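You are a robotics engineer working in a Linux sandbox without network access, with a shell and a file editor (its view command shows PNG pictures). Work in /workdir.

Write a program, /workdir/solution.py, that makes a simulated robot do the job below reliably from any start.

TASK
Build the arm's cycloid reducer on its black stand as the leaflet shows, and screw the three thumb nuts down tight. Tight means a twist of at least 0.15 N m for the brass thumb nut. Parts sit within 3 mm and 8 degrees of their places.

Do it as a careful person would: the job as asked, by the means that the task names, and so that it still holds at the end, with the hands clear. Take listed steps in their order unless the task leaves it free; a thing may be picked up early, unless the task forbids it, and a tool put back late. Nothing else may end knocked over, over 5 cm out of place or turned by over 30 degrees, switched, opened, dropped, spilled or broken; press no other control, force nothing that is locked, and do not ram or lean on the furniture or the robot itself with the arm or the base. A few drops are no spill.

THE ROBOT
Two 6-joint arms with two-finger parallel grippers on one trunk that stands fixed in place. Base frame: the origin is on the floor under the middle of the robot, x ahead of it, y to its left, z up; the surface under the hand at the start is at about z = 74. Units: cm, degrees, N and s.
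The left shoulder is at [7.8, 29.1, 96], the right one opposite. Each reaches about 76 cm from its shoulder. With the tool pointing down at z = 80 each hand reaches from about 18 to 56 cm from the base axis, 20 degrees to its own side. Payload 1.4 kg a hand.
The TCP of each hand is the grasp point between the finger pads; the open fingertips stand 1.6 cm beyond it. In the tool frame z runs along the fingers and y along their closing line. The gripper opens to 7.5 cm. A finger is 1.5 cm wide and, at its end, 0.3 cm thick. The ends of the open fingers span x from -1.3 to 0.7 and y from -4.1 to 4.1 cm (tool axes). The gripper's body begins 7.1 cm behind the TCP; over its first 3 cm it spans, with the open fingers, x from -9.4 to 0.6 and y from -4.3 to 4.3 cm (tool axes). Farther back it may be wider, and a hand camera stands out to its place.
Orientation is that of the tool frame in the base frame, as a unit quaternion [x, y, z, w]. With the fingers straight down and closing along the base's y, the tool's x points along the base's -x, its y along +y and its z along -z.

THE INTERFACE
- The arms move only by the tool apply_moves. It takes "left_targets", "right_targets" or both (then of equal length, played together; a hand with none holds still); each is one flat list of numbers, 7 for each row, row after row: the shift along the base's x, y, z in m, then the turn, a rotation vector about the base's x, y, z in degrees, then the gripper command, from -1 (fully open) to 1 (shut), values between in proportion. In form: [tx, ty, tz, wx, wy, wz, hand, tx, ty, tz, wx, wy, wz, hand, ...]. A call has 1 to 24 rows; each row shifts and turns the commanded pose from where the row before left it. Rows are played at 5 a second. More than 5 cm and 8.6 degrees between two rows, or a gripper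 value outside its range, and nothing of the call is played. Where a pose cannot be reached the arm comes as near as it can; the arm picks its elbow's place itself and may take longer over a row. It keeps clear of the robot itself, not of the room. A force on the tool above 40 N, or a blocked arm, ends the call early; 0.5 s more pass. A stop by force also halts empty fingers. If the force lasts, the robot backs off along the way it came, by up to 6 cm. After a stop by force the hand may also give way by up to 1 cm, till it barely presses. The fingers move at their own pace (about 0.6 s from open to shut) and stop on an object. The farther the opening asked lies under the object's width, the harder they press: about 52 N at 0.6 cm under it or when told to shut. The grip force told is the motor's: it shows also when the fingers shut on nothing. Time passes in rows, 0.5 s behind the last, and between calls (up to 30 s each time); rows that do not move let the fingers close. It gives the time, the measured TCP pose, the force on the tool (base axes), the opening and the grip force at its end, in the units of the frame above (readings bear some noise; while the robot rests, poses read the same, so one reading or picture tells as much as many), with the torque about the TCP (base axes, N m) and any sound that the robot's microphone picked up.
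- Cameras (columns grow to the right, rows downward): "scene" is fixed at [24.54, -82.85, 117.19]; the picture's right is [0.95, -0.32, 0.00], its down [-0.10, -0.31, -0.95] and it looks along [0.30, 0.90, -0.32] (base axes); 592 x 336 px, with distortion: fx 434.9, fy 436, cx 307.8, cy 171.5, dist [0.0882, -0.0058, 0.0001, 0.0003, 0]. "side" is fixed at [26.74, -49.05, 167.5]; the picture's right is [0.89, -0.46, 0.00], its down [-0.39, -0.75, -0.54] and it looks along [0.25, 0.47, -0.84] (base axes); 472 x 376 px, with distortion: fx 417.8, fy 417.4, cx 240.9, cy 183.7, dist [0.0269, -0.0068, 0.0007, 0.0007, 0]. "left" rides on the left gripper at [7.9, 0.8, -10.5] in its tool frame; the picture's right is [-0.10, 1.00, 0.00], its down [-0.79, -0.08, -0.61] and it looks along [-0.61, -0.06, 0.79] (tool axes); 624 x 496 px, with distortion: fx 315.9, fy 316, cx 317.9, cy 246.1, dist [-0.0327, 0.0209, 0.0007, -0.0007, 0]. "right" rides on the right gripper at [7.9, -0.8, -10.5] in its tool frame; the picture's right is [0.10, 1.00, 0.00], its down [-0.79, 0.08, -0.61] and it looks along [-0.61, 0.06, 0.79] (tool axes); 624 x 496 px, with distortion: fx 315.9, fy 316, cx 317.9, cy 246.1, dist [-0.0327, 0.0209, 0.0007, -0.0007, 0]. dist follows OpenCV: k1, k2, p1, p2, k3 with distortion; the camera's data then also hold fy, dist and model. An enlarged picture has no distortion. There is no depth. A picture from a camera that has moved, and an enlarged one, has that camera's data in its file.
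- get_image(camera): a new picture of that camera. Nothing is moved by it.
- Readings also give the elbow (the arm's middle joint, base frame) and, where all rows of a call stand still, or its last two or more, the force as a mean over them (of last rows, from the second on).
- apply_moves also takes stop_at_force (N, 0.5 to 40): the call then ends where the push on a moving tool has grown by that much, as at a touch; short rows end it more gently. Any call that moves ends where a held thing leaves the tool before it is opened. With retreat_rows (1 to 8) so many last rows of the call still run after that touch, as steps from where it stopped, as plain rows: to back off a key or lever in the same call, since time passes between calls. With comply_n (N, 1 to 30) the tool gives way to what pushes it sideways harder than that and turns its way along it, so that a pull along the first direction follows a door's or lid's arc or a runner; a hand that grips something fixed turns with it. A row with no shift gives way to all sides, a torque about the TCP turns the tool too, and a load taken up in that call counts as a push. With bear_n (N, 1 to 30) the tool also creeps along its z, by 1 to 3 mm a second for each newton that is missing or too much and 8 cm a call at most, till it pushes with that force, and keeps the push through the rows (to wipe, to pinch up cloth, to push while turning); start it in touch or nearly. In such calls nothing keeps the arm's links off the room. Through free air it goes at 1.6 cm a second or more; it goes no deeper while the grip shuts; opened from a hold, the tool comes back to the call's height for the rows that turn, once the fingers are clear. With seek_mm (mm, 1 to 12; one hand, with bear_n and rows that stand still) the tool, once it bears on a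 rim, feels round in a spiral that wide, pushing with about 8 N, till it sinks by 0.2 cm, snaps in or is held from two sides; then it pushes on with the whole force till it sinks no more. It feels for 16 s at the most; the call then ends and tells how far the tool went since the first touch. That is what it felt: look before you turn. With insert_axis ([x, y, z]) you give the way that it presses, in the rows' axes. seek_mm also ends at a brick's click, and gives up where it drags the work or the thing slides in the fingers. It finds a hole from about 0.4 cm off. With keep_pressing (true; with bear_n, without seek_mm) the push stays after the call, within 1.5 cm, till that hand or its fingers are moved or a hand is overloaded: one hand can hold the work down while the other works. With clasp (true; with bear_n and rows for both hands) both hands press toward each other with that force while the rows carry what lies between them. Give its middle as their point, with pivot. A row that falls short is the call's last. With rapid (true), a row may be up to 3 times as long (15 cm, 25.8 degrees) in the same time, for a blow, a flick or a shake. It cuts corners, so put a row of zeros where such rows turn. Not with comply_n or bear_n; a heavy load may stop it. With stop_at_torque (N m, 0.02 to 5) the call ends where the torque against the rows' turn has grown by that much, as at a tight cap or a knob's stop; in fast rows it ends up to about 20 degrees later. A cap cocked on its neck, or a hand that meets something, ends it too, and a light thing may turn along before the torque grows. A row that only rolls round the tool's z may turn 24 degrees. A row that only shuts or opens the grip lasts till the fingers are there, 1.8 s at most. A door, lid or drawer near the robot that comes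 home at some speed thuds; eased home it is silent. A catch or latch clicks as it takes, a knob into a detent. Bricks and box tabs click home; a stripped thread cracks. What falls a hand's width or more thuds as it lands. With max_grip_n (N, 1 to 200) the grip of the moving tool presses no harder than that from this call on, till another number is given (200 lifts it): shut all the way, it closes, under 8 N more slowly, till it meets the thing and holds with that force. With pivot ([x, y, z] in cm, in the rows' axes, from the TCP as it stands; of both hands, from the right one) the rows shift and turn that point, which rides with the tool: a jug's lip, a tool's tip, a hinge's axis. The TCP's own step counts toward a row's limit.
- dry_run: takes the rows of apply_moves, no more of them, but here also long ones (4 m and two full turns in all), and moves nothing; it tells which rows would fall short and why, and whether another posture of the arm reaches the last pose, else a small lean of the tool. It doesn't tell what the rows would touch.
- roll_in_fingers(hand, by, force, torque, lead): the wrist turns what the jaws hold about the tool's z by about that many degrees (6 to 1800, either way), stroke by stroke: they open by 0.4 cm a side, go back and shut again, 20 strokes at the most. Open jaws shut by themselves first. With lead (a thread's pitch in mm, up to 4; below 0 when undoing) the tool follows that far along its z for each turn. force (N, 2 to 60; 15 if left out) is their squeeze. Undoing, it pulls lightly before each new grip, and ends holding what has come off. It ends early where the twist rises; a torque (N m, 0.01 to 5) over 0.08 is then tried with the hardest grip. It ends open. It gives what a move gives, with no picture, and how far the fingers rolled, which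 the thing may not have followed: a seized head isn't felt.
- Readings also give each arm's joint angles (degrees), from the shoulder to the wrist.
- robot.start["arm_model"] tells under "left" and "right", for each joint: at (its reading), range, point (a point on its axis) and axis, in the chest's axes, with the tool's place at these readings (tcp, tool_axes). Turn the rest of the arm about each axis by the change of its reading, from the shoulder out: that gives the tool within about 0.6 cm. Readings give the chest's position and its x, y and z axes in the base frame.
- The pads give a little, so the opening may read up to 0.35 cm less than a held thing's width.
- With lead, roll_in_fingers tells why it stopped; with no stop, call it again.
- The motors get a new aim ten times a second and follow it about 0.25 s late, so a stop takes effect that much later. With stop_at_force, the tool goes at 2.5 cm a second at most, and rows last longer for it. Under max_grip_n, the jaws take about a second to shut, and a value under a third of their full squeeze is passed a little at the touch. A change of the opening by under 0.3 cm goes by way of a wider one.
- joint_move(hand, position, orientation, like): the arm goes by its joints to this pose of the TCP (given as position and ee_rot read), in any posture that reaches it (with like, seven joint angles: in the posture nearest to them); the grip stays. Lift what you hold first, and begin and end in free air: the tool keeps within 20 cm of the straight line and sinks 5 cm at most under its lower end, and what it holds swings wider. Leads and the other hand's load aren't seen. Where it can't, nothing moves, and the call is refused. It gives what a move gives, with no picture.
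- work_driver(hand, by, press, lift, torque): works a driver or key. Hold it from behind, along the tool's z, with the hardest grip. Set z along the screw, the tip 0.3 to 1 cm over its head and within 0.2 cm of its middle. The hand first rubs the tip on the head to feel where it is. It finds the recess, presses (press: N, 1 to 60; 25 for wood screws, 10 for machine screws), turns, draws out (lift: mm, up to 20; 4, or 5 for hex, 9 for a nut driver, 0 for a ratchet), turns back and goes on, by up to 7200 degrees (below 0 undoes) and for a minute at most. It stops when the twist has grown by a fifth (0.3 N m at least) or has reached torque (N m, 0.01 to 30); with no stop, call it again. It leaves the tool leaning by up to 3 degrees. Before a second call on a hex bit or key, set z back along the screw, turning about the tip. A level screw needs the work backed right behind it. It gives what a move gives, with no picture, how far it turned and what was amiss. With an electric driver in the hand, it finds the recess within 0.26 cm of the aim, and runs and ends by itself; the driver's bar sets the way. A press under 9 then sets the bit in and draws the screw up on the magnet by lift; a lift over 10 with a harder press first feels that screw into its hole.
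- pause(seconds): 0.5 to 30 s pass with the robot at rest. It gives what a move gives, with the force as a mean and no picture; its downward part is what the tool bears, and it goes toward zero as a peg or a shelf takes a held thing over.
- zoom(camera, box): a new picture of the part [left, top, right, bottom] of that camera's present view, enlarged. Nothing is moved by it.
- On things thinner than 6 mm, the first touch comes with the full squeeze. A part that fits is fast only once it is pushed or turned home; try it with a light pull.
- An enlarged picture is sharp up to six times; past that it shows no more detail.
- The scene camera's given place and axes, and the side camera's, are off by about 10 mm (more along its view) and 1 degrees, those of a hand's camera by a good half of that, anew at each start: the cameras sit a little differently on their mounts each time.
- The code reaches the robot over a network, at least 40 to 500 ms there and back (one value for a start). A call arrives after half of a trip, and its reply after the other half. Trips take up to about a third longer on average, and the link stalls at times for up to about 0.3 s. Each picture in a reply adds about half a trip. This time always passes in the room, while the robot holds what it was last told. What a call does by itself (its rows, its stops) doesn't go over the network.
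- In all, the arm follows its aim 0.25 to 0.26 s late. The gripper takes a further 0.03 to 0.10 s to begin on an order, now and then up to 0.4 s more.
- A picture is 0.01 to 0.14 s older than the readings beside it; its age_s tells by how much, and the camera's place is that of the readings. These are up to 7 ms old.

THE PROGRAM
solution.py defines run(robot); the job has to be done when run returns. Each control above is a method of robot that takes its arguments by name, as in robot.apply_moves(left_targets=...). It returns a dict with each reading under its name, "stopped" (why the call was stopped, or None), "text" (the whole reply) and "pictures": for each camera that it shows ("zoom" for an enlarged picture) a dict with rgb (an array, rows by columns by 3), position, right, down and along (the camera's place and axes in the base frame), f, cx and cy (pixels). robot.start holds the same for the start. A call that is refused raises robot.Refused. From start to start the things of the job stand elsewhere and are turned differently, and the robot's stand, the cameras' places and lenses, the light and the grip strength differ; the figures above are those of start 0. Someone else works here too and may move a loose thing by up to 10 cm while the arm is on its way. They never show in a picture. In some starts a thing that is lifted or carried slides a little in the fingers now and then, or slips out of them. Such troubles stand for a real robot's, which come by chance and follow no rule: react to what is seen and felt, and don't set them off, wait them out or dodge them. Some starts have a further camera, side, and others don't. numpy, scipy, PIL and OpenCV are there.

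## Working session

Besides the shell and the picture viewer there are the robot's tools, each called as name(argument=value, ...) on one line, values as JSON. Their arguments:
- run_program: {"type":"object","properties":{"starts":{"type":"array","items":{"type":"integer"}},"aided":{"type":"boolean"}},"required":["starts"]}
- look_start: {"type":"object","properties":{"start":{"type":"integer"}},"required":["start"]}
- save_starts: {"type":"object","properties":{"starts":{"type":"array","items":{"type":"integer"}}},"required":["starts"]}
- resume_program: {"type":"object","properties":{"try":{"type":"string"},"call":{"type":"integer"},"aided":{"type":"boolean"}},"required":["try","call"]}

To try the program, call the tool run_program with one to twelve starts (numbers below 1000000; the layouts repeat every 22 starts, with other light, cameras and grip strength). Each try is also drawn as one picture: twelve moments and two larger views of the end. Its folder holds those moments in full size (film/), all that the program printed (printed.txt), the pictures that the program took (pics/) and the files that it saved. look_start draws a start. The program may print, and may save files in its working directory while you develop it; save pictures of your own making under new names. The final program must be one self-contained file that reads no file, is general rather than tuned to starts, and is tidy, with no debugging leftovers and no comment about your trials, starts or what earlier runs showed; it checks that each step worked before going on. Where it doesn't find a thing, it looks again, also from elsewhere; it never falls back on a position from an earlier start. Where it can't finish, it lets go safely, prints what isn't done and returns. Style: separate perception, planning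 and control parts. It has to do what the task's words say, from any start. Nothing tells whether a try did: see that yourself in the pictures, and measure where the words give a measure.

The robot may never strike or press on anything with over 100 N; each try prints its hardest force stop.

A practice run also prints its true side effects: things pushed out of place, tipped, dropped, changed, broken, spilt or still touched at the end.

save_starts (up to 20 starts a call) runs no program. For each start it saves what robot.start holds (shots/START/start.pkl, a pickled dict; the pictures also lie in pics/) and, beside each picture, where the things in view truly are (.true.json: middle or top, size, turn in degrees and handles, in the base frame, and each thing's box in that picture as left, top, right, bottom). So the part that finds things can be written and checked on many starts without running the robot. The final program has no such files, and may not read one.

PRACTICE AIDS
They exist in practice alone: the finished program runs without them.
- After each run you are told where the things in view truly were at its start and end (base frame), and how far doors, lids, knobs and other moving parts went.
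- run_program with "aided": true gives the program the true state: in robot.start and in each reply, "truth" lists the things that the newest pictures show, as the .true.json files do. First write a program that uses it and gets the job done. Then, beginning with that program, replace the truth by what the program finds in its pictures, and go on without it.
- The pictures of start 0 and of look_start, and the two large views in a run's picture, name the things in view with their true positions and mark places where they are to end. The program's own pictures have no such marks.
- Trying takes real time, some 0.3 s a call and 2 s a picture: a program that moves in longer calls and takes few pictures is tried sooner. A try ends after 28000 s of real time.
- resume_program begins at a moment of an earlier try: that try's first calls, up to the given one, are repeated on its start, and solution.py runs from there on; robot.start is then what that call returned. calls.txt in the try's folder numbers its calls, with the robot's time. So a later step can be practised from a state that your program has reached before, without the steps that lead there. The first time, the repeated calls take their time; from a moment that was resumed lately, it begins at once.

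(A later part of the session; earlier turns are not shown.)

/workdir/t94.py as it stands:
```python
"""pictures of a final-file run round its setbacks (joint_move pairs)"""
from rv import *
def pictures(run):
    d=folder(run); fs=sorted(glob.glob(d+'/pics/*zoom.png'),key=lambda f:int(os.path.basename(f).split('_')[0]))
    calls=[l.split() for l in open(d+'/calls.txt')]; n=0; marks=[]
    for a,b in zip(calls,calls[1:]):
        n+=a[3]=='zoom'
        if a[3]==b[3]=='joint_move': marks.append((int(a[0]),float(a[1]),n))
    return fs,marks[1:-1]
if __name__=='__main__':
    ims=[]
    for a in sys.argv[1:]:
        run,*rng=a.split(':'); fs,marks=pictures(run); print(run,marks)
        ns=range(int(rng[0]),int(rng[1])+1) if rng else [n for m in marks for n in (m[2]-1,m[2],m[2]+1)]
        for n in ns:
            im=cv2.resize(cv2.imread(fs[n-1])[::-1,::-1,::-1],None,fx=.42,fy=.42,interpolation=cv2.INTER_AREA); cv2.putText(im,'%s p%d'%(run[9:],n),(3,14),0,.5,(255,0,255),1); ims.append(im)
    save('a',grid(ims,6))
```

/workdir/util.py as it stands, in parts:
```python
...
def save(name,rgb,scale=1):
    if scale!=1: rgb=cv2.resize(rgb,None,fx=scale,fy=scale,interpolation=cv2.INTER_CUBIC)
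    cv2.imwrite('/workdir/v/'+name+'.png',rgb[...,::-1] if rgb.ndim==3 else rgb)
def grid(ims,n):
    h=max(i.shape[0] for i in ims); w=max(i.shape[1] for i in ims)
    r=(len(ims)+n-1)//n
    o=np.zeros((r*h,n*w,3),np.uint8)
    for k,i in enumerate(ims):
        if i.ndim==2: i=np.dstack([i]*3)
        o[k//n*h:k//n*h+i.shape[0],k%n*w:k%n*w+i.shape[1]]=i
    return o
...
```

run_program(starts=[109,111,112,113,115,117,118,119,120,123,128,158])

```text
start 109: the program ran to its end; ended at 3169 s after 1228 calls; force stops 1, the hardest at 40 N; side effects: none; picture: runs/049_start109/film.png
truly, at the start (base frame, cm): eccentric cam middle [42.5, 2.8, 74.5], turned 163.0 degrees; small red bearing middle [67.9, 6.8, 74.5], turned -19.0 degrees; lobed disc middle [40.5, 28.3, 74.5], turned -82.0 degrees; bronze roller middle [42.3, 9.0, 74.9], turned 10.0 degrees; bronze roller middle [48.4, 12.0, 74.9], turned 116.0 degrees; bronze roller middle [66.2, -9.9, 74.9], turned 37.0 degrees; bronze roller middle [40.1, -12.7, 74.9], turned 132.0 degrees; bronze roller middle [69.3, -0.7, 74.9], turned -144.0 degrees; bronze roller middle [48.1, 16.2, 74.9], turned 140.0 degrees; bronze roller middle [54.4, -37.8, 74.9], turned 136.0 degrees; bronze roller middle [63.9, 6.6, 74.9], turned -89.0 degrees; output flange middle [51.1, 21.7, 76.1], turned -167.0 degrees; large black bearing middle [31.2, 8.5, 74.5], turned 86.0 degrees; reducer cover middle [68.9, 28.3, 75.0], turned 49.0 degrees; white spacer middle [61.2, -12.6, 74.9], turned 82.0 degrees; white spacer middle [69.2, -24.9, 74.9], turned -11.0 degrees
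truly, at the end (base frame, cm): eccentric cam middle [53.5, 0.8, 80.7], turned -91.0 degrees; small red bearing middle [53.5, 0.9, 80.7], turned 4.0 degrees; lobed disc middle [53.6, 1.0, 80.7], turned -140.0 degrees; bronze roller middle [55.9, -1.4, 81.1], turned -6.0 degrees; bronze roller middle [53.5, -2.4, 81.1], turned 103.0 degrees; bronze roller middle [55.9, 3.4, 81.1], turned 87.0 degrees; bronze roller middle [56.9, 1.0, 81.1], turned 150.0 degrees; bronze roller middle [51.1, 3.4, 81.1], turned -89.0 degrees; bronze roller middle [50.1, 1.0, 81.1], turned 74.0 degrees; bronze roller middle [51.1, -1.4, 81.1], turned 179.0 degrees; bronze roller middle [53.5, 4.5, 81.1], turned 34.0 degrees; output flange middle [53.5, 1.1, 82.6], turned -140.0 degrees; large black bearing middle [53.5, 1.1, 82.2], turned 82.0 degrees; reducer cover middle [52.7, 2.4, 83.1], turned 30.0 degrees; white spacer middle [50.4, 6.4, 81.1], turned 106.0 degrees; white spacer middle [50.4, -4.4, 81.1], turned 13.0 degrees
Setback: stopped in row 5 (left hand): the force on the tool passed its limit at 40 N (the readings are from after the stop); the commanded pose is now the measured one
Setback: the bronze roller is not where it was
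The reducer is built and its nuts are tight.

start 111: the program ran to its end; ended at 1942 s after 998 calls; force stops 0; side effects: none; picture: runs/049_start111/film.png
truly, at the start (base frame, cm): eccentric cam middle [48.5, 13.7, 74.5], turned 53.0 degrees; small red bearing middle [41.2, -10.5, 74.5], turned 100.0 degrees; lobed disc middle [38.4, -3.0, 74.5], turned 20.0 degrees; bronze roller middle [51.1, -38.8, 74.9], turned -123.0 degrees; bronze roller middle [54.6, -16.6, 74.9], turned 21.0 degrees; bronze roller middle [70.2, -0.9, 74.9], turned 66.0 degrees; bronze roller middle [32.8, -24.6, 74.9], turned 47.0 degrees; bronze roller middle [42.8, -39.2, 74.9], turned -173.0 degrees; bronze roller middle [35.8, -21.2, 74.9], turned 4.0 degrees; bronze roller middle [68.8, -13.1, 74.9], turned -16.0 degrees; bronze roller middle [50.6, -27.7, 75.9], turned 135.0 degrees; output flange middle [41.9, 18.9, 76.1], turned -141.0 degrees; large black bearing middle [61.9, 11.2, 74.5], turned -9.0 degrees; reducer cover middle [62.5, 24.2, 75.0], turned -116.0 degrees; white spacer middle [31.4, -16.6, 74.9], turned -175.0 degrees; white spacer middle [30.9, -7.6, 74.9], turned 98.0 degrees
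truly, at the end (base frame, cm): eccentric cam middle [53.5, -4.2, 80.7], turned -90.0 degrees; small red bearing middle [53.5, -4.2, 80.7], turned 105.0 degrees; lobed disc middle [53.4, -4.1, 80.7], turned -39.0 degrees; bronze roller middle [56.9, -4.0, 81.1], turned -87.0 degrees; bronze roller middle [55.9, -6.4, 81.1], turned 28.0 degrees; bronze roller middle [53.5, -0.6, 81.1], turned 44.0 degrees; bronze roller middle [55.9, -1.6, 81.1], turned 47.0 degrees; bronze roller middle [50.1, -4.0, 81.1], turned -125.0 degrees; bronze roller middle [51.1, -6.4, 81.1], turned 17.0 degrees; bronze roller middle [51.1, -1.6, 81.1], turned 1.0 degrees; bronze roller middle [53.5, -7.4, 81.1], turned 162.0 degrees; output flange middle [53.5, -4.0, 82.6], turned -142.0 degrees; large black bearing middle [53.5, -4.0, 82.2], turned -16.0 degrees; reducer cover middle [55.0, -4.0, 83.1], turned -90.0 degrees; white spacer middle [50.4, 1.4, 81.1], turned -144.0 degrees; white spacer middle [50.4, -9.4, 81.1], turned 79.0 degrees
The reducer is built and its nuts are tight.

start 112: the program ran to its end; ended at 1715 s after 908 calls; force stops 0; side effects: none; picture: runs/049_start112/film.png
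truly, at the start (base frame, cm): eccentric cam middle [22.0, 38.9, 74.5], turned -89.0 degrees; small red bearing middle [65.4, 27.0, 74.5], turned 134.0 degrees; lobed disc middle [30.8, 25.0, 74.5], turned 28.0 degrees; bronze roller middle [52.9, -14.1, 74.9], turned 98.0 degrees; bronze roller middle [51.8, -18.2, 74.9], turned -74.0 degrees; bronze roller middle [34.7, 4.0, 74.9], turned -93.0 degrees; bronze roller middle [62.3, -22.7, 74.9], turned 115.0 degrees; bronze roller middle [30.6, 15.0, 74.9], turned -136.0 degrees; bronze roller middle [57.8, 0.6, 74.9], turned 105.0 degrees; bronze roller middle [59.0, 21.6, 74.9], turned 142.0 degrees; bronze roller middle [52.6, -10.9, 74.9], turned 123.0 degrees; output flange middle [50.9, 27.3, 76.1], turned -86.0 degrees; large black bearing middle [47.6, 36.4, 74.5], turned 132.0 degrees; reducer cover middle [68.4, 38.9, 75.0], turned 112.0 degrees; white spacer middle [34.1, 18.6, 74.9], turned -9.0 degrees; white spacer middle [37.1, 14.1, 74.9], turned 17.0 degrees
truly, at the end (base frame, cm): eccentric cam middle [48.5, 10.8, 80.7], turned -89.0 degrees; small red bearing middle [48.5, 10.8, 80.7], turned 115.0 degrees; lobed disc middle [48.4, 10.8, 80.7], turned 13.0 degrees; bronze roller middle [50.9, 13.4, 81.1], turned 149.0 degrees; bronze roller middle [48.5, 7.6, 81.1], turned -43.0 degrees; bronze roller middle [46.1, 8.6, 81.1], turned -83.0 degrees; bronze roller middle [46.1, 13.4, 81.1], turned 156.0 degrees; bronze roller middle [50.9, 8.6, 81.1], turned -120.0 degrees; bronze roller middle [51.9, 11.0, 81.1], turned 117.0 degrees; bronze roller middle [45.1, 11.0, 81.1], turned 144.0 degrees; output flange middle [48.5, 11.0, 82.6], turned -90.0 degrees; large black bearing middle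 [48.5, 11.0, 82.2], turned 94.0 degrees; reducer cover middle [47.7, 12.3, 83.1], turned 30.0 degrees; white spacer middle [54.7, 11.0, 81.1], turned -5.0 degrees; white spacer middle [45.4, 16.4, 81.1], turned 17.0 degrees; white spacer middle [45.4, 5.6, 81.1], turned -4.0 degrees
Setback: left hand out of reach, approached as far as the arm can
The reducer is built and its nuts are tight.

start 113: the program ran to its end; ended at 1716 s after 877 calls; force stops 0; side effects: none; picture: runs/049_start113/film.png
truly, at the start (base frame, cm): eccentric cam middle [47.0, 32.4, 74.5], turned -167.0 degrees; small red bearing middle [42.8, 28.3, 74.5], turned -96.0 degrees; lobed disc middle [32.4, 36.7, 74.5], turned -171.0 degrees; bronze roller middle [54.5, -23.4, 74.9], turned -104.0 degrees; bronze roller middle [24.0, -5.2, 74.9], turned 6.0 degrees; bronze roller middle [64.5, -5.4, 74.9], turned -100.0 degrees; bronze roller middle [60.1, -27.1, 74.9], turned -140.0 degrees; bronze roller middle [48.6, 23.0, 74.9], turned 63.0 degrees; bronze roller middle [47.1, -30.6, 74.9], turned 4.0 degrees; bronze roller middle [31.9, 12.0, 74.9], turned 83.0 degrees; bronze roller middle [35.0, -17.1, 74.9], turned 21.0 degrees; output flange middle [61.7, 13.3, 76.1], turned 166.0 degrees; large black bearing middle [35.7, 17.3, 74.5], turned 6.0 degrees; reducer cover middle [63.6, 26.5, 75.0], turned 139.0 degrees; white spacer middle [59.0, -15.9, 74.9], turned -18.0 degrees; white spacer middle [34.4, 1.1, 74.9], turned 81.0 degrees
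truly, at the end (base frame, cm): eccentric cam middle [48.5, 5.8, 80.7], turned -90.0 degrees; small red bearing middle [48.5, 5.9, 80.7], turned -121.0 degrees; lobed disc middle [48.6, 5.8, 80.7], turned 168.0 degrees; bronze roller middle [45.1, 6.0, 81.1], turned -68.0 degrees; bronze roller middle [50.9, 8.4, 81.1], turned 68.0 degrees; bronze roller middle [48.5, 9.4, 81.1], turned -89.0 degrees; bronze roller middle [46.1, 8.4, 81.1], turned -106.0 degrees; bronze roller middle [46.1, 3.6, 81.1], turned 32.0 degrees; bronze roller middle [48.5, 2.6, 81.1], turned 49.0 degrees; bronze roller middle [50.9, 3.6, 81.1], turned 81.0 degrees; bronze roller middle [51.9, 6.0, 81.1], turned 51.0 degrees; output flange middle [48.5, 6.0, 82.6], turned 168.0 degrees; large black bearing middle [48.5, 6.0, 82.2], turned -1.0 degrees; reducer cover middle [47.7, 4.7, 83.1], turned 150.0 degrees; white spacer middle [45.4, 11.4, 81.1], turned 8.0 degrees; white spacer middle [54.7, 6.0, 81.1], turned 105.0 degrees
The reducer is built and its nuts are tight.

start 115: the program ran to its end; ended at 2025 s after 938 calls; force stops 0; side effects: none; picture: runs/049_start115/film.png
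truly, at the start (base frame, cm): eccentric cam middle [33.5, 17.5, 74.5], turned -125.0 degrees; small red bearing middle [30.9, 1.4, 74.5], turned -41.0 degrees; lobed disc middle [62.8, 12.4, 74.5], turned -175.0 degrees; bronze roller middle [25.1, -3.9, 74.9], turned 147.0 degrees; bronze roller middle [63.4, -24.5, 74.9], turned -84.0 degrees; bronze roller middle [31.2, -21.1, 74.9], turned -129.0 degrees; bronze roller middle [52.3, -6.1, 74.9], turned -59.0 degrees; bronze roller middle [60.4, -13.6, 74.9], turned -25.0 degrees; bronze roller middle [47.2, -22.8, 75.9], turned -55.0 degrees; bronze roller middle [45.8, -6.2, 74.9], turned -97.0 degrees; bronze roller middle [52.4, -15.0, 74.9], turned 3.0 degrees; output flange middle [29.7, 9.9, 76.1], turned 64.0 degrees; large black bearing middle [48.8, 45.0, 74.5], turned -113.0 degrees; reducer cover middle [53.1, 27.6, 75.0], turned -121.0 degrees; white spacer middle [29.1, -6.8, 74.9], turned 9.0 degrees; white spacer middle [36.7, -10.4, 74.9], turned 34.0 degrees
truly, at the end (base frame, cm): eccentric cam middle [48.5, 5.8, 80.7], turned -91.0 degrees; small red bearing middle [48.5, 5.8, 80.7], turned -37.0 degrees; lobed disc middle [48.6, 5.9, 80.7], turned -142.0 degrees; bronze roller middle [46.1, 3.6, 81.1], turned -179.0 degrees; bronze roller middle [50.9, 8.4, 81.1], turned -51.0 degrees; bronze roller middle [51.9, 6.0, 81.1], turned -96.0 degrees; bronze roller middle [48.5, 9.4, 81.1], turned 3.0 degrees; bronze roller middle [48.5, 2.6, 81.1], turned -22.0 degrees; bronze roller middle [50.9, 3.6, 81.1], turned -90.0 degrees; bronze roller middle [45.1, 6.0, 81.1], turned 32.0 degrees; output flange middle [48.5, 6.0, 82.6], turned 64.0 degrees; large black bearing middle [48.5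, 6.1, 82.2], turned -157.0 degrees; reducer cover middle [47.7, 4.7, 83.1], turned 150.0 degrees; white spacer middle [45.4, 11.4, 81.1], turned 43.0 degrees; white spacer middle [45.4, 0.6, 81.1], turned 35.0 degrees; white spacer middle [54.7, 6.0, 81.1], turned -116.0 degrees
Setback: the small red bearing is not where it was
Setback: the cover cannot be taken up
The reducer is built and its nuts are tight.

start 117: the program ran to its end; ended at 1520 s after 806 calls; force stops 0; side effects: none; picture: runs/049_start117/film.png
truly, at the start (base frame, cm): eccentric cam middle [6.5, 47.8, 74.5], turned -39.0 degrees; small red bearing middle [32.9, 60.3, 74.5], turned 136.0 degrees; lobed disc middle [20.7, 44.9, 74.5], turned -147.0 degrees; bronze roller middle [65.5, 22.6, 74.9], turned 68.0 degrees; bronze roller middle [60.0, 20.6, 75.9], turned -175.0 degrees; bronze roller middle [30.2, 18.1, 74.9], turned 104.0 degrees; bronze roller middle [60.3, 29.1, 74.9], turned 163.0 degrees; bronze roller middle [32.3, 10.2, 74.9], turned -4.0 degrees; bronze roller middle [30.7, 49.4, 74.9], turned -5.0 degrees; bronze roller middle [55.2, 16.4, 75.9], turned 60.0 degrees; bronze roller middle [46.3, 13.4, 74.9], turned 137.0 degrees; output flange middle [14.1, 52.3, 76.1], turned -67.0 degrees; large black bearing middle [47.8, 51.5, 74.5], turned 17.0 degrees; reducer cover middle [41.5, 66.9, 75.0], turned 60.0 degrees; white spacer middle [27.8, 14.5, 74.9], turned 160.0 degrees; white spacer middle [68.3, 27.6, 74.9], turned -79.0 degrees
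truly, at the end (base frame, cm): eccentric cam middle [37.3, 38.4, 80.7], turned -43.0 degrees; small red bearing middle [37.3, 38.3, 80.7], turned 97.0 degrees; lobed disc middle [37.3, 38.4, 80.7], turned -147.0 degrees; bronze roller middle [34.7, 40.9, 81.1], turned 85.0 degrees; bronze roller middle [33.7, 38.5, 81.1], turned -153.0 degrees; bronze roller middle [39.5, 36.1, 81.1], turned 143.0 degrees; bronze roller middle [37.1, 42.0, 81.1], turned -175.0 degrees; bronze roller middle [40.6, 38.6, 81.1], turned 54.0 degrees; bronze roller middle [34.7, 36.1, 81.1], turned -38.0 degrees; bronze roller middle [39.6, 41.0, 81.1], turned 96.0 degrees; bronze roller middle [37.1, 35.1, 81.1], turned 172.0 degrees; output flange middle [37.1, 38.5, 82.6], turned -97.0 degrees; large black bearing middle [37.1, 38.5, 82.2], turned -3.0 degrees; reducer cover middle [35.6, 39.0, 83.1], turned 75.0 degrees; white spacer middle [31.1, 40.1, 81.1], turned -117.0 degrees; white spacer middle [38.8, 32.6, 81.1], turned -70.0 degrees
Setback: stopped in row 8 (left hand): the held thing left the tool; the commanded pose is now the measured one
The reducer is built and its nuts are tight.

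start 118: the program ran to its end; ended at 2233 s after 987 calls; force stops 0; side effects: none; picture: runs/049_start118/film.png
truly, at the start (base frame, cm): eccentric cam middle [29.7, 16.8, 74.5], turned -62.0 degrees; small red bearing middle [44.4, 8.1, 74.5], turned -8.0 degrees; lobed disc middle [45.0, 15.9, 74.5], turned 50.0 degrees; bronze roller middle [48.9, -45.7, 74.9], turned 92.0 degrees; bronze roller middle [47.1, -19.7, 74.6], turned 11.0 degrees; bronze roller middle [56.5, -22.5, 74.9], turned 19.0 degrees; bronze roller middle [57.3, -40.0, 74.9], turned 147.0 degrees; bronze roller middle [39.8, -39.5, 74.9], turned 41.0 degrees; bronze roller middle [44.4, -23.5, 75.9], turned 156.0 degrees; bronze roller middle [27.4, -30.2, 74.9], turned -71.0 degrees; bronze roller middle [39.2, -34.9, 74.9], turned -24.0 degrees; output flange middle [74.7, -7.5, 76.1], turned 140.0 degrees; large black bearing middle [54.2, 11.6, 74.5], turned 129.0 degrees; reducer cover middle [70.9, 7.9, 75.0], turned 92.0 degrees; white spacer middle [33.9, -31.2, 74.9], turned 141.0 degrees; white spacer middle [31.5, -18.6, 74.9], turned 35.0 degrees
truly, at the end (base frame, cm): eccentric cam middle [53.5, -9.2, 80.7], turned -93.0 degrees; small red bearing middle [53.5, -9.2, 80.7], turned -87.0 degrees; lobed disc middle [53.4, -9.2, 80.7], turned 13.0 degrees; bronze roller middle [51.1, -11.4, 81.1], turned 134.0 degrees; bronze roller middle [53.5, -5.6, 81.1], turned -28.0 degrees; bronze roller middle [55.9, -11.4, 81.1], turned 176.0 degrees; bronze roller middle [50.1, -9.0, 81.1], turned 88.0 degrees; bronze roller middle [55.9, -6.6, 81.1], turned 173.0 degrees; bronze roller middle [51.1, -6.6, 81.1], turned 18.0 degrees; bronze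 roller middle [56.9, -9.0, 81.1], turned 11.0 degrees; output flange middle [53.5, -9.0, 82.6], turned 117.0 degrees; large black bearing middle [53.5, -9.0, 82.2], turned 86.0 degrees; reducer cover middle [52.7, -7.7, 83.1], turned 30.0 degrees; white spacer middle [50.4, -14.4, 81.1], turned 166.0 degrees; white spacer middle [50.4, -3.6, 81.1], turned 16.0 degrees; white spacer middle [59.7, -9.0, 81.1], turned -147.0 degrees
Setback: the hand is held up as it slides the brass thumb nut
Setback: the small red bearing is not where it was
The reducer is built and its nuts are tight.

start 119: the program ran to its end; ended at 2084 s after 989 calls; force stops 0; side effects: none; picture: runs/049_start119/film.png
truly, at the start (base frame, cm): eccentric cam middle [43.0, 30.7, 74.5], turned 96.0 degrees; small red bearing middle [31.5, 16.8, 74.5], turned 120.0 degrees; lobed disc middle [72.1, 0.2, 74.5], turned 80.0 degrees; bronze roller middle [46.2, -32.8, 75.9], turned -58.0 degrees; bronze roller middle [50.0, -40.7, 74.9], turned 51.0 degrees; bronze roller middle [36.2, -31.2, 74.9], turned 141.0 degrees; bronze roller middle [42.0, -10.6, 74.9], turned -87.0 degrees; bronze roller middle [53.9, 2.2, 74.9], turned 50.0 degrees; bronze roller middle [70.7, -16.7, 74.9], turned 114.0 degrees; bronze roller middle [37.1, -37.0, 74.9], turned -102.0 degrees; bronze roller middle [60.0, -30.6, 74.9], turned -125.0 degrees; output flange middle [47.6, 9.9, 76.1], turned 72.0 degrees; large black bearing middle [36.9, -7.0, 74.5], turned 114.0 degrees; reducer cover middle [65.9, 16.4, 75.0], turned -177.0 degrees; white spacer middle [73.9, -12.4, 74.9], turned 147.0 degrees; white spacer middle [36.2, -12.5, 74.9], turned 26.0 degrees
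truly, at the end (base frame, cm): eccentric cam middle [53.5, -9.2, 80.7], turned -90.0 degrees; small red bearing middle [53.5, -9.2, 80.7], turned 76.0 degrees; lobed disc middle [53.4, -9.2, 80.7], turned 13.0 degrees; bronze roller middle [51.1, -11.4, 81.1], turned -34.0 degrees; bronze roller middle [56.9, -9.0, 81.1], turned 86.0 degrees; bronze roller middle [50.1, -9.0, 81.1], turned 172.0 degrees; bronze roller middle [53.5, -12.4, 81.1], turned -81.0 degrees; bronze roller middle [51.1, -6.6, 81.1], turned 44.0 degrees; bronze roller middle [53.5, -5.6, 81.1], turned 126.0 degrees; bronze roller middle [55.9, -11.4, 81.1], turned -70.0 degrees; bronze roller middle [55.9, -6.6, 81.1], turned -95.0 degrees; output flange middle [53.5, -9.0, 82.6], turned 65.0 degrees; large black bearing middle [53.5, -9.0, 82.2], turned 103.0 degrees; reducer cover middle [52.8, -10.3, 83.1], turned 150.0 degrees; white spacer middle [50.4, -3.6, 81.1], turned 149.0 degrees; white spacer middle [59.7, -9.0, 81.1], turned 20.0 degrees
The reducer is built and its nuts are tight.

start 120: the program ran to its end; ended at 2185 s after 974 calls; force stops 0; side effects: none; picture: runs/049_start120/film.png
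truly, at the start (base frame, cm): eccentric cam middle [67.1, 2.0, 74.5], turned 131.0 degrees; small red bearing middle [59.0, 9.8, 74.5], turned -108.0 degrees; lobed disc middle [27.8, 2.8, 74.5], turned -122.0 degrees; bronze roller middle [53.3, -20.7, 74.9], turned 16.0 degrees; bronze roller middle [61.5, -9.9, 74.9], turned 26.0 degrees; bronze roller middle [57.5, -21.3, 74.9], turned -36.0 degrees; bronze roller middle [67.6, -10.9, 74.9], turned 112.0 degrees; bronze roller middle [44.5, -32.7, 74.9], turned -103.0 degrees; bronze roller middle [36.6, 16.8, 74.9], turned 61.0 degrees; bronze roller middle [32.3, -4.8, 74.9], turned -69.0 degrees; bronze roller middle [41.5, -27.0, 74.9], turned -116.0 degrees; output flange middle [68.4, 8.3, 76.1], turned 13.0 degrees; large black bearing middle [46.7, 38.7, 74.5], turned -118.0 degrees; reducer cover middle [70.1, 22.0, 75.0], turned -102.0 degrees; white spacer middle [35.7, 11.7, 74.9], turned 108.0 degrees; white spacer middle [70.6, -23.6, 74.9], turned -24.0 degrees
truly, at the end (base frame, cm): eccentric cam middle [48.5, 5.8, 80.7], turned -94.0 degrees; small red bearing middle [48.5, 5.8, 80.7], turned -149.0 degrees; lobed disc middle [48.4, 6.0, 80.7], turned -87.0 degrees; bronze roller middle [45.1, 6.0, 81.1], turned 48.0 degrees; bronze roller middle [46.1, 8.4, 81.1], turned 54.0 degrees; bronze roller middle [51.9, 6.0, 81.1], turned -8.0 degrees; bronze roller middle [48.5, 9.4, 81.1], turned 158.0 degrees; bronze roller middle [50.9, 8.5, 81.1], turned -61.0 degrees; bronze roller middle [50.9, 3.6, 81.1], turned 54.0 degrees; bronze roller middle [46.1, 3.6, 81.1], turned -61.0 degrees; bronze roller middle [48.5, 2.6, 81.1], turned -86.0 degrees; output flange middle [48.5, 6.0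, 82.6], turned -38.0 degrees; large black bearing middle [48.4, 6.1, 82.2], turned -151.0 degrees; reducer cover middle [50.0, 6.0, 83.1], turned -90.0 degrees; white spacer middle [54.7, 6.1, 81.1], turned 110.0 degrees; white spacer middle [45.4, 0.7, 81.1], turned 39.0 degrees
Setback: the cam does not turn
The reducer is built and its nuts are tight.

start 123: the program ran to its end; ended at 2008 s after 932 calls; force stops 0; side effects: none; picture: runs/049_start123/film.png
truly, at the start (base frame, cm): eccentric cam middle [35.3, -3.1, 74.5], turned -47.0 degrees; small red bearing middle [55.0, -4.4, 74.5], turned -72.0 degrees; lobed disc middle [48.9, 21.6, 74.5], turned -76.0 degrees; bronze roller middle [44.5, 22.9, 74.6], turned -106.0 degrees; bronze roller middle [36.9, 11.0, 74.9], turned 7.0 degrees; bronze roller middle [36.5, 1.0, 74.9], turned -121.0 degrees; bronze roller middle [46.3, -11.6, 75.9], turned -18.0 degrees; bronze roller middle [33.1, 14.2, 74.9], turned 144.0 degrees; bronze roller middle [56.5, -8.6, 74.9], turned -167.0 degrees; bronze roller middle [58.9, 11.7, 74.9], turned -43.0 degrees; bronze roller middle [62.0, 4.6, 74.9], turned 41.0 degrees; output flange middle [26.5, 11.7, 76.1], turned 141.0 degrees; large black bearing middle [30.1, 20.0, 74.5], turned -133.0 degrees; reducer cover middle [67.1, 21.6, 75.0], turned -5.0 degrees; white spacer middle [41.9, -5.5, 74.9], turned 25.0 degrees; white spacer middle [66.6, -8.9, 74.9], turned -119.0 degrees
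truly, at the end (base frame, cm): eccentric cam middle [48.5, 5.8, 80.7], turned -89.0 degrees; lobed disc middle [48.5, 6.0, 80.7], turned -90.0 degrees; bronze roller middle [48.5, 9.5, 81.1], turned -72.0 degrees; bronze roller middle [50.9, 3.6, 81.1], turned 7.0 degrees; bronze roller middle [48.5, 2.6, 81.1], turned -112.0 degrees; bronze roller middle [50.9, 8.5, 81.1], turned 10.0 degrees; bronze roller middle [45.1, 6.0, 81.1], turned 144.0 degrees; bronze roller middle [46.1, 8.4, 81.1], turned -152.0 degrees; bronze roller middle [51.9, 6.0, 81.1], turned 23.0 degrees; bronze roller middle [46.1, 3.6, 81.1], turned 83.0 degrees; output flange middle [48.5, 6.0, 82.6], turned 117.0 degrees; large black bearing middle [48.5, 6.0, 82.2], turned -114.0 degrees; reducer cover middle [47.7, 7.3, 83.1], turned 30.0 degrees; white spacer middle [45.4, 11.4, 81.1], turned 68.0 degrees; white spacer middle [45.4, 0.7, 81.1], turned -83.0 degrees; white spacer middle [54.7, 6.1, 81.1], turned 169.0 degrees
The reducer is built and its nuts are tight.

start 128: the program ran to its end; ended at 1992 s after 1040 calls; force stops 0; side effects: none; picture: runs/049_start128/film.png
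truly, at the start (base frame, cm): eccentric cam middle [44.8, 27.4, 74.5], turned 162.0 degrees; small red bearing middle [28.4, 7.2, 74.5], turned 130.0 degrees; lobed disc middle [70.2, -11.0, 74.5], turned 135.0 degrees; bronze roller middle [39.6, -29.0, 74.9], turned 71.0 degrees; bronze roller middle [68.4, -21.0, 74.9], turned 126.0 degrees; bronze roller middle [37.3, -33.5, 74.9], turned -88.0 degrees; bronze roller middle [55.9, -32.3, 74.9], turned -100.0 degrees; bronze roller middle [59.8, -15.7, 74.9], turned 54.0 degrees; bronze roller middle [45.3, -28.1, 75.9], turned -34.0 degrees; bronze roller middle [62.5, -36.8, 74.9], turned -69.0 degrees; bronze roller middle [59.2, -35.4, 74.9], turned 22.0 degrees; output flange middle [32.7, 29.1, 76.1], turned -115.0 degrees; large black bearing middle [50.5, 19.2, 74.5], turned -80.0 degrees; reducer cover middle [66.4, 16.2, 75.0], turned 120.0 degrees; white spacer middle [38.7, -3.1, 74.9], turned -91.0 degrees; white spacer middle [56.2, -18.1, 74.9], turned 73.0 degrees
truly, at the end (base frame, cm): eccentric cam middle [53.5, -4.2, 80.7], turned -92.0 degrees; small red bearing middle [53.5, -4.1, 80.7], turned 99.0 degrees; lobed disc middle [53.6, -4.2, 80.7], turned 117.0 degrees; bronze roller middle [53.5, -7.4, 81.1], turned 82.0 degrees; bronze roller middle [53.5, -0.6, 81.1], turned 146.0 degrees; bronze roller middle [51.1, -1.6, 81.1], turned -53.0 degrees; bronze roller middle [51.1, -6.4, 81.1], turned -65.0 degrees; bronze roller middle [55.9, -6.4, 81.1], turned 62.0 degrees; bronze roller middle [50.1, -4.0, 81.1], turned -8.0 degrees; bronze roller middle [55.9, -1.6, 81.1], turned -36.0 degrees; bronze roller middle [56.9, -4.0, 81.1], turned 55.0 degrees; output flange middle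 [53.5, -4.0, 82.6], turned -141.0 degrees; large black bearing middle [53.5, -4.0, 82.2], turned -101.0 degrees; reducer cover middle [52.7, -2.7, 83.1], turned 30.0 degrees; white spacer middle [59.7, -4.0, 81.1], turned -107.0 degrees; white spacer middle [50.4, 1.4, 81.1], turned 94.0 degrees
Setback: the bronze roller is not where it was
The reducer is built and its nuts are tight.

start 158: the program ran to its end; ended at 6961 s after 2686 calls; force stops 0; side effects: none; picture: runs/049_start158/film.png
truly, at the start (base frame, cm): eccentric cam middle [36.7, 0.6, 74.5], turned -153.0 degrees; small red bearing middle [35.3, 16.4, 74.5], turned 90.0 degrees; lobed disc middle [61.6, 19.3, 74.5], turned 123.0 degrees; bronze roller middle [65.2, -15.6, 74.9], turned -141.0 degrees; bronze roller middle [50.9, 22.9, 74.9], turned 104.0 degrees; bronze roller middle [64.4, -19.8, 74.9], turned -3.0 degrees; bronze roller middle [65.4, -1.9, 74.9], turned -161.0 degrees; bronze roller middle [38.2, -29.2, 74.6], turned -179.0 degrees; bronze roller middle [50.0, 27.7, 74.9], turned 31.0 degrees; bronze roller middle [40.3, -13.2, 75.9], turned 118.0 degrees; bronze roller middle [66.5, -26.5, 74.9], turned -73.0 degrees; output flange middle [38.6, 26.4, 76.1], turned -91.0 degrees; large black bearing middle [56.4, 39.7, 74.5], turned 117.0 degrees; reducer cover middle [22.4, 18.4, 75.0], turned -179.0 degrees; white spacer middle [49.4, -21.2, 74.9], turned 150.0 degrees; white spacer middle [37.0, -5.3, 74.9], turned -134.0 degrees
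truly, at the end (base frame, cm): eccentric cam middle [48.5, 5.8, 80.7], turned -90.0 degrees; small red bearing middle [48.5, 5.9, 80.7], turned 83.0 degrees; lobed disc middle [48.6, 5.8, 80.7], turned 115.0 degrees; bronze roller middle [50.9, 8.4, 81.1], turned -112.0 degrees; bronze roller middle [50.9, 3.6, 81.1], turned 79.0 degrees; bronze roller middle [45.1, 6.0, 81.1], turned 49.0 degrees; bronze roller middle [46.1, 8.4, 81.1], turned -108.0 degrees; bronze roller middle [48.5, 9.4, 81.1], turned 40.0 degrees; bronze roller middle [46.1, 3.6, 81.1], turned -7.0 degrees; bronze roller middle [51.9, 6.0, 81.1], turned 146.0 degrees; bronze roller middle [48.5, 2.6, 81.1], turned -37.0 degrees; output flange middle [48.5, 6.0, 82.6], turned -139.0 degrees; large black bearing middle [48.5, 6.0, 82.2], turned 73.0 degrees; reducer cover middle [47.7, 4.7, 83.1], turned 150.0 degrees; white spacer middle [45.4, 0.6, 81.1], turned 174.0 degrees; white spacer middle [54.7, 6.0, 81.1], turned -116.0 degrees
Setback: the bronze roller is not where it was
Setback: stopped in row 4 (left hand): the held thing left the tool; the commanded pose is now the measured one
Setback: stopped in row 14 (left hand): the held thing left the tool; the commanded pose is now the measured one
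Setback: the brass thumb nut does not sit well in the fingers
Setback: the brass thumb nut was not found
Setback: the brass thumb nut was not found
Setback: the brass thumb nut was not found
Setback: the brass thumb nut was not found
Setback: the brass thumb nut was not found
Setback: the brass thumb nut was not found
Setback: the brass thumb nut was not found
Setback: the brass thumb nut was not found
Not done: 1 x brass thumb nut not fitted; 1 x brass thumb nut not tightened
```

```bash
cd /workdir && cmp solution.py final_049.py && echo same; cat > t108.py <<'E'
from rv import *
from t94 import pictures
ims=[]
def add(f,t):
    im=cv2.resize(cv2.imread(f)[::-1,::-1,::-1],None,fx=.4,fy=.4,interpolation=cv2.INTER_AREA); cv2.putText(im,t,(3,14),0,.5,(255,0,255),1); ims.append(im)
for s in (109,111,112,113,115,117,118,119,120,123,128): add(pictures('049_start%d'%s)[0][-1],'%d end'%s)
fs,m=pictures('049_start158'); print(m)
for c in m[1:4]:
    for n in (c[2]-1,c[2],c[2]+1,c[2]+2): add(fs[n-1],'158 p%d'%n)
save('a',grid(ims,6))
E
timeout 40 python t108.py
```

```text
same
[(313, 616.6, 110), (508, 998.9, 171), (556, 1109.5, 186), (643, 1330.7, 222), (1156, 2624.4, 362), (1368, 3241.7, 448), (1595, 3903.4, 539), (1812, 4548.4, 624), (2020, 5117.0, 711), (2240, 5718.0, 801), (2460, 6332.9, 891)]
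```

View /workdir/v/a.png

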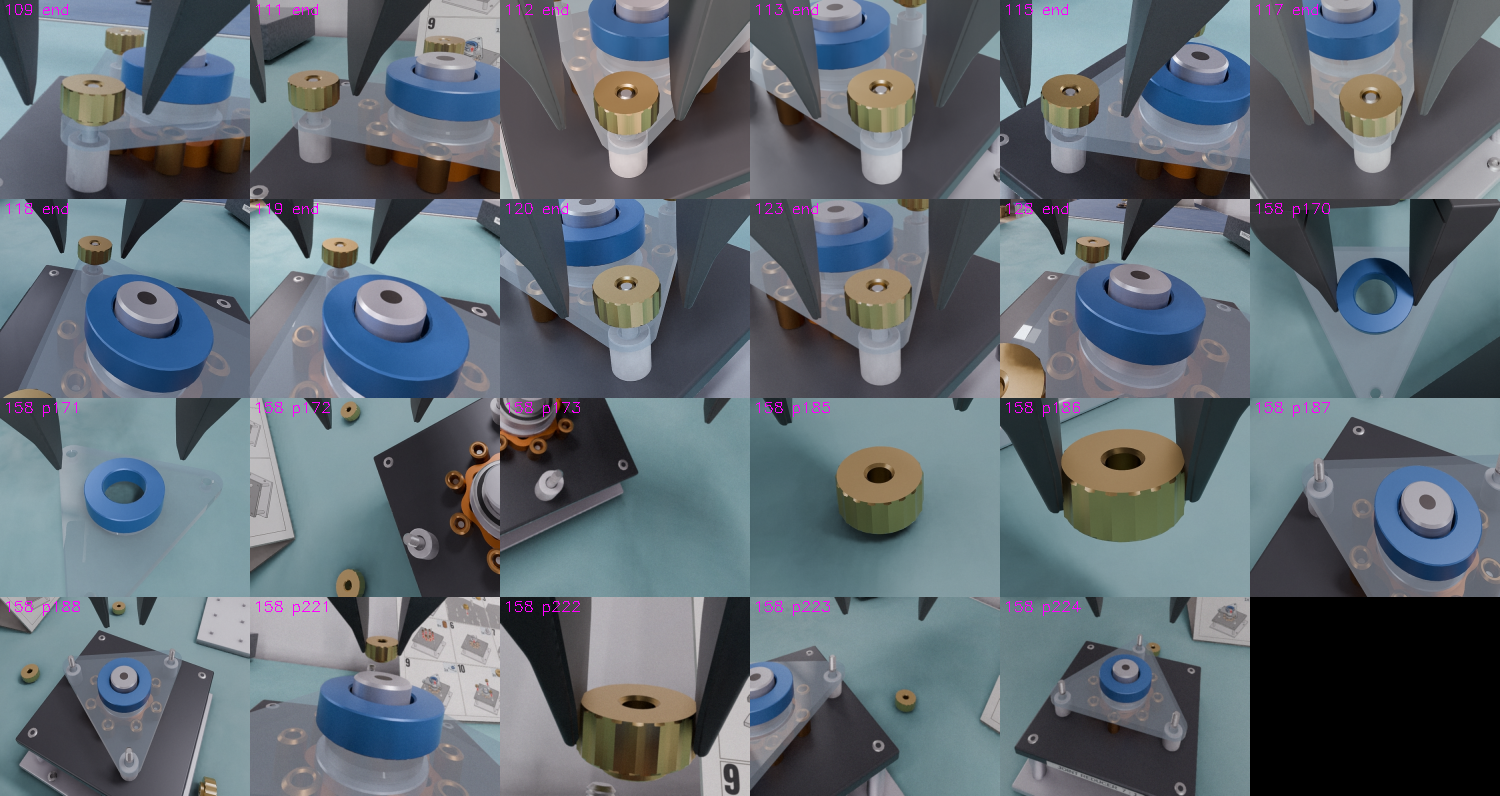

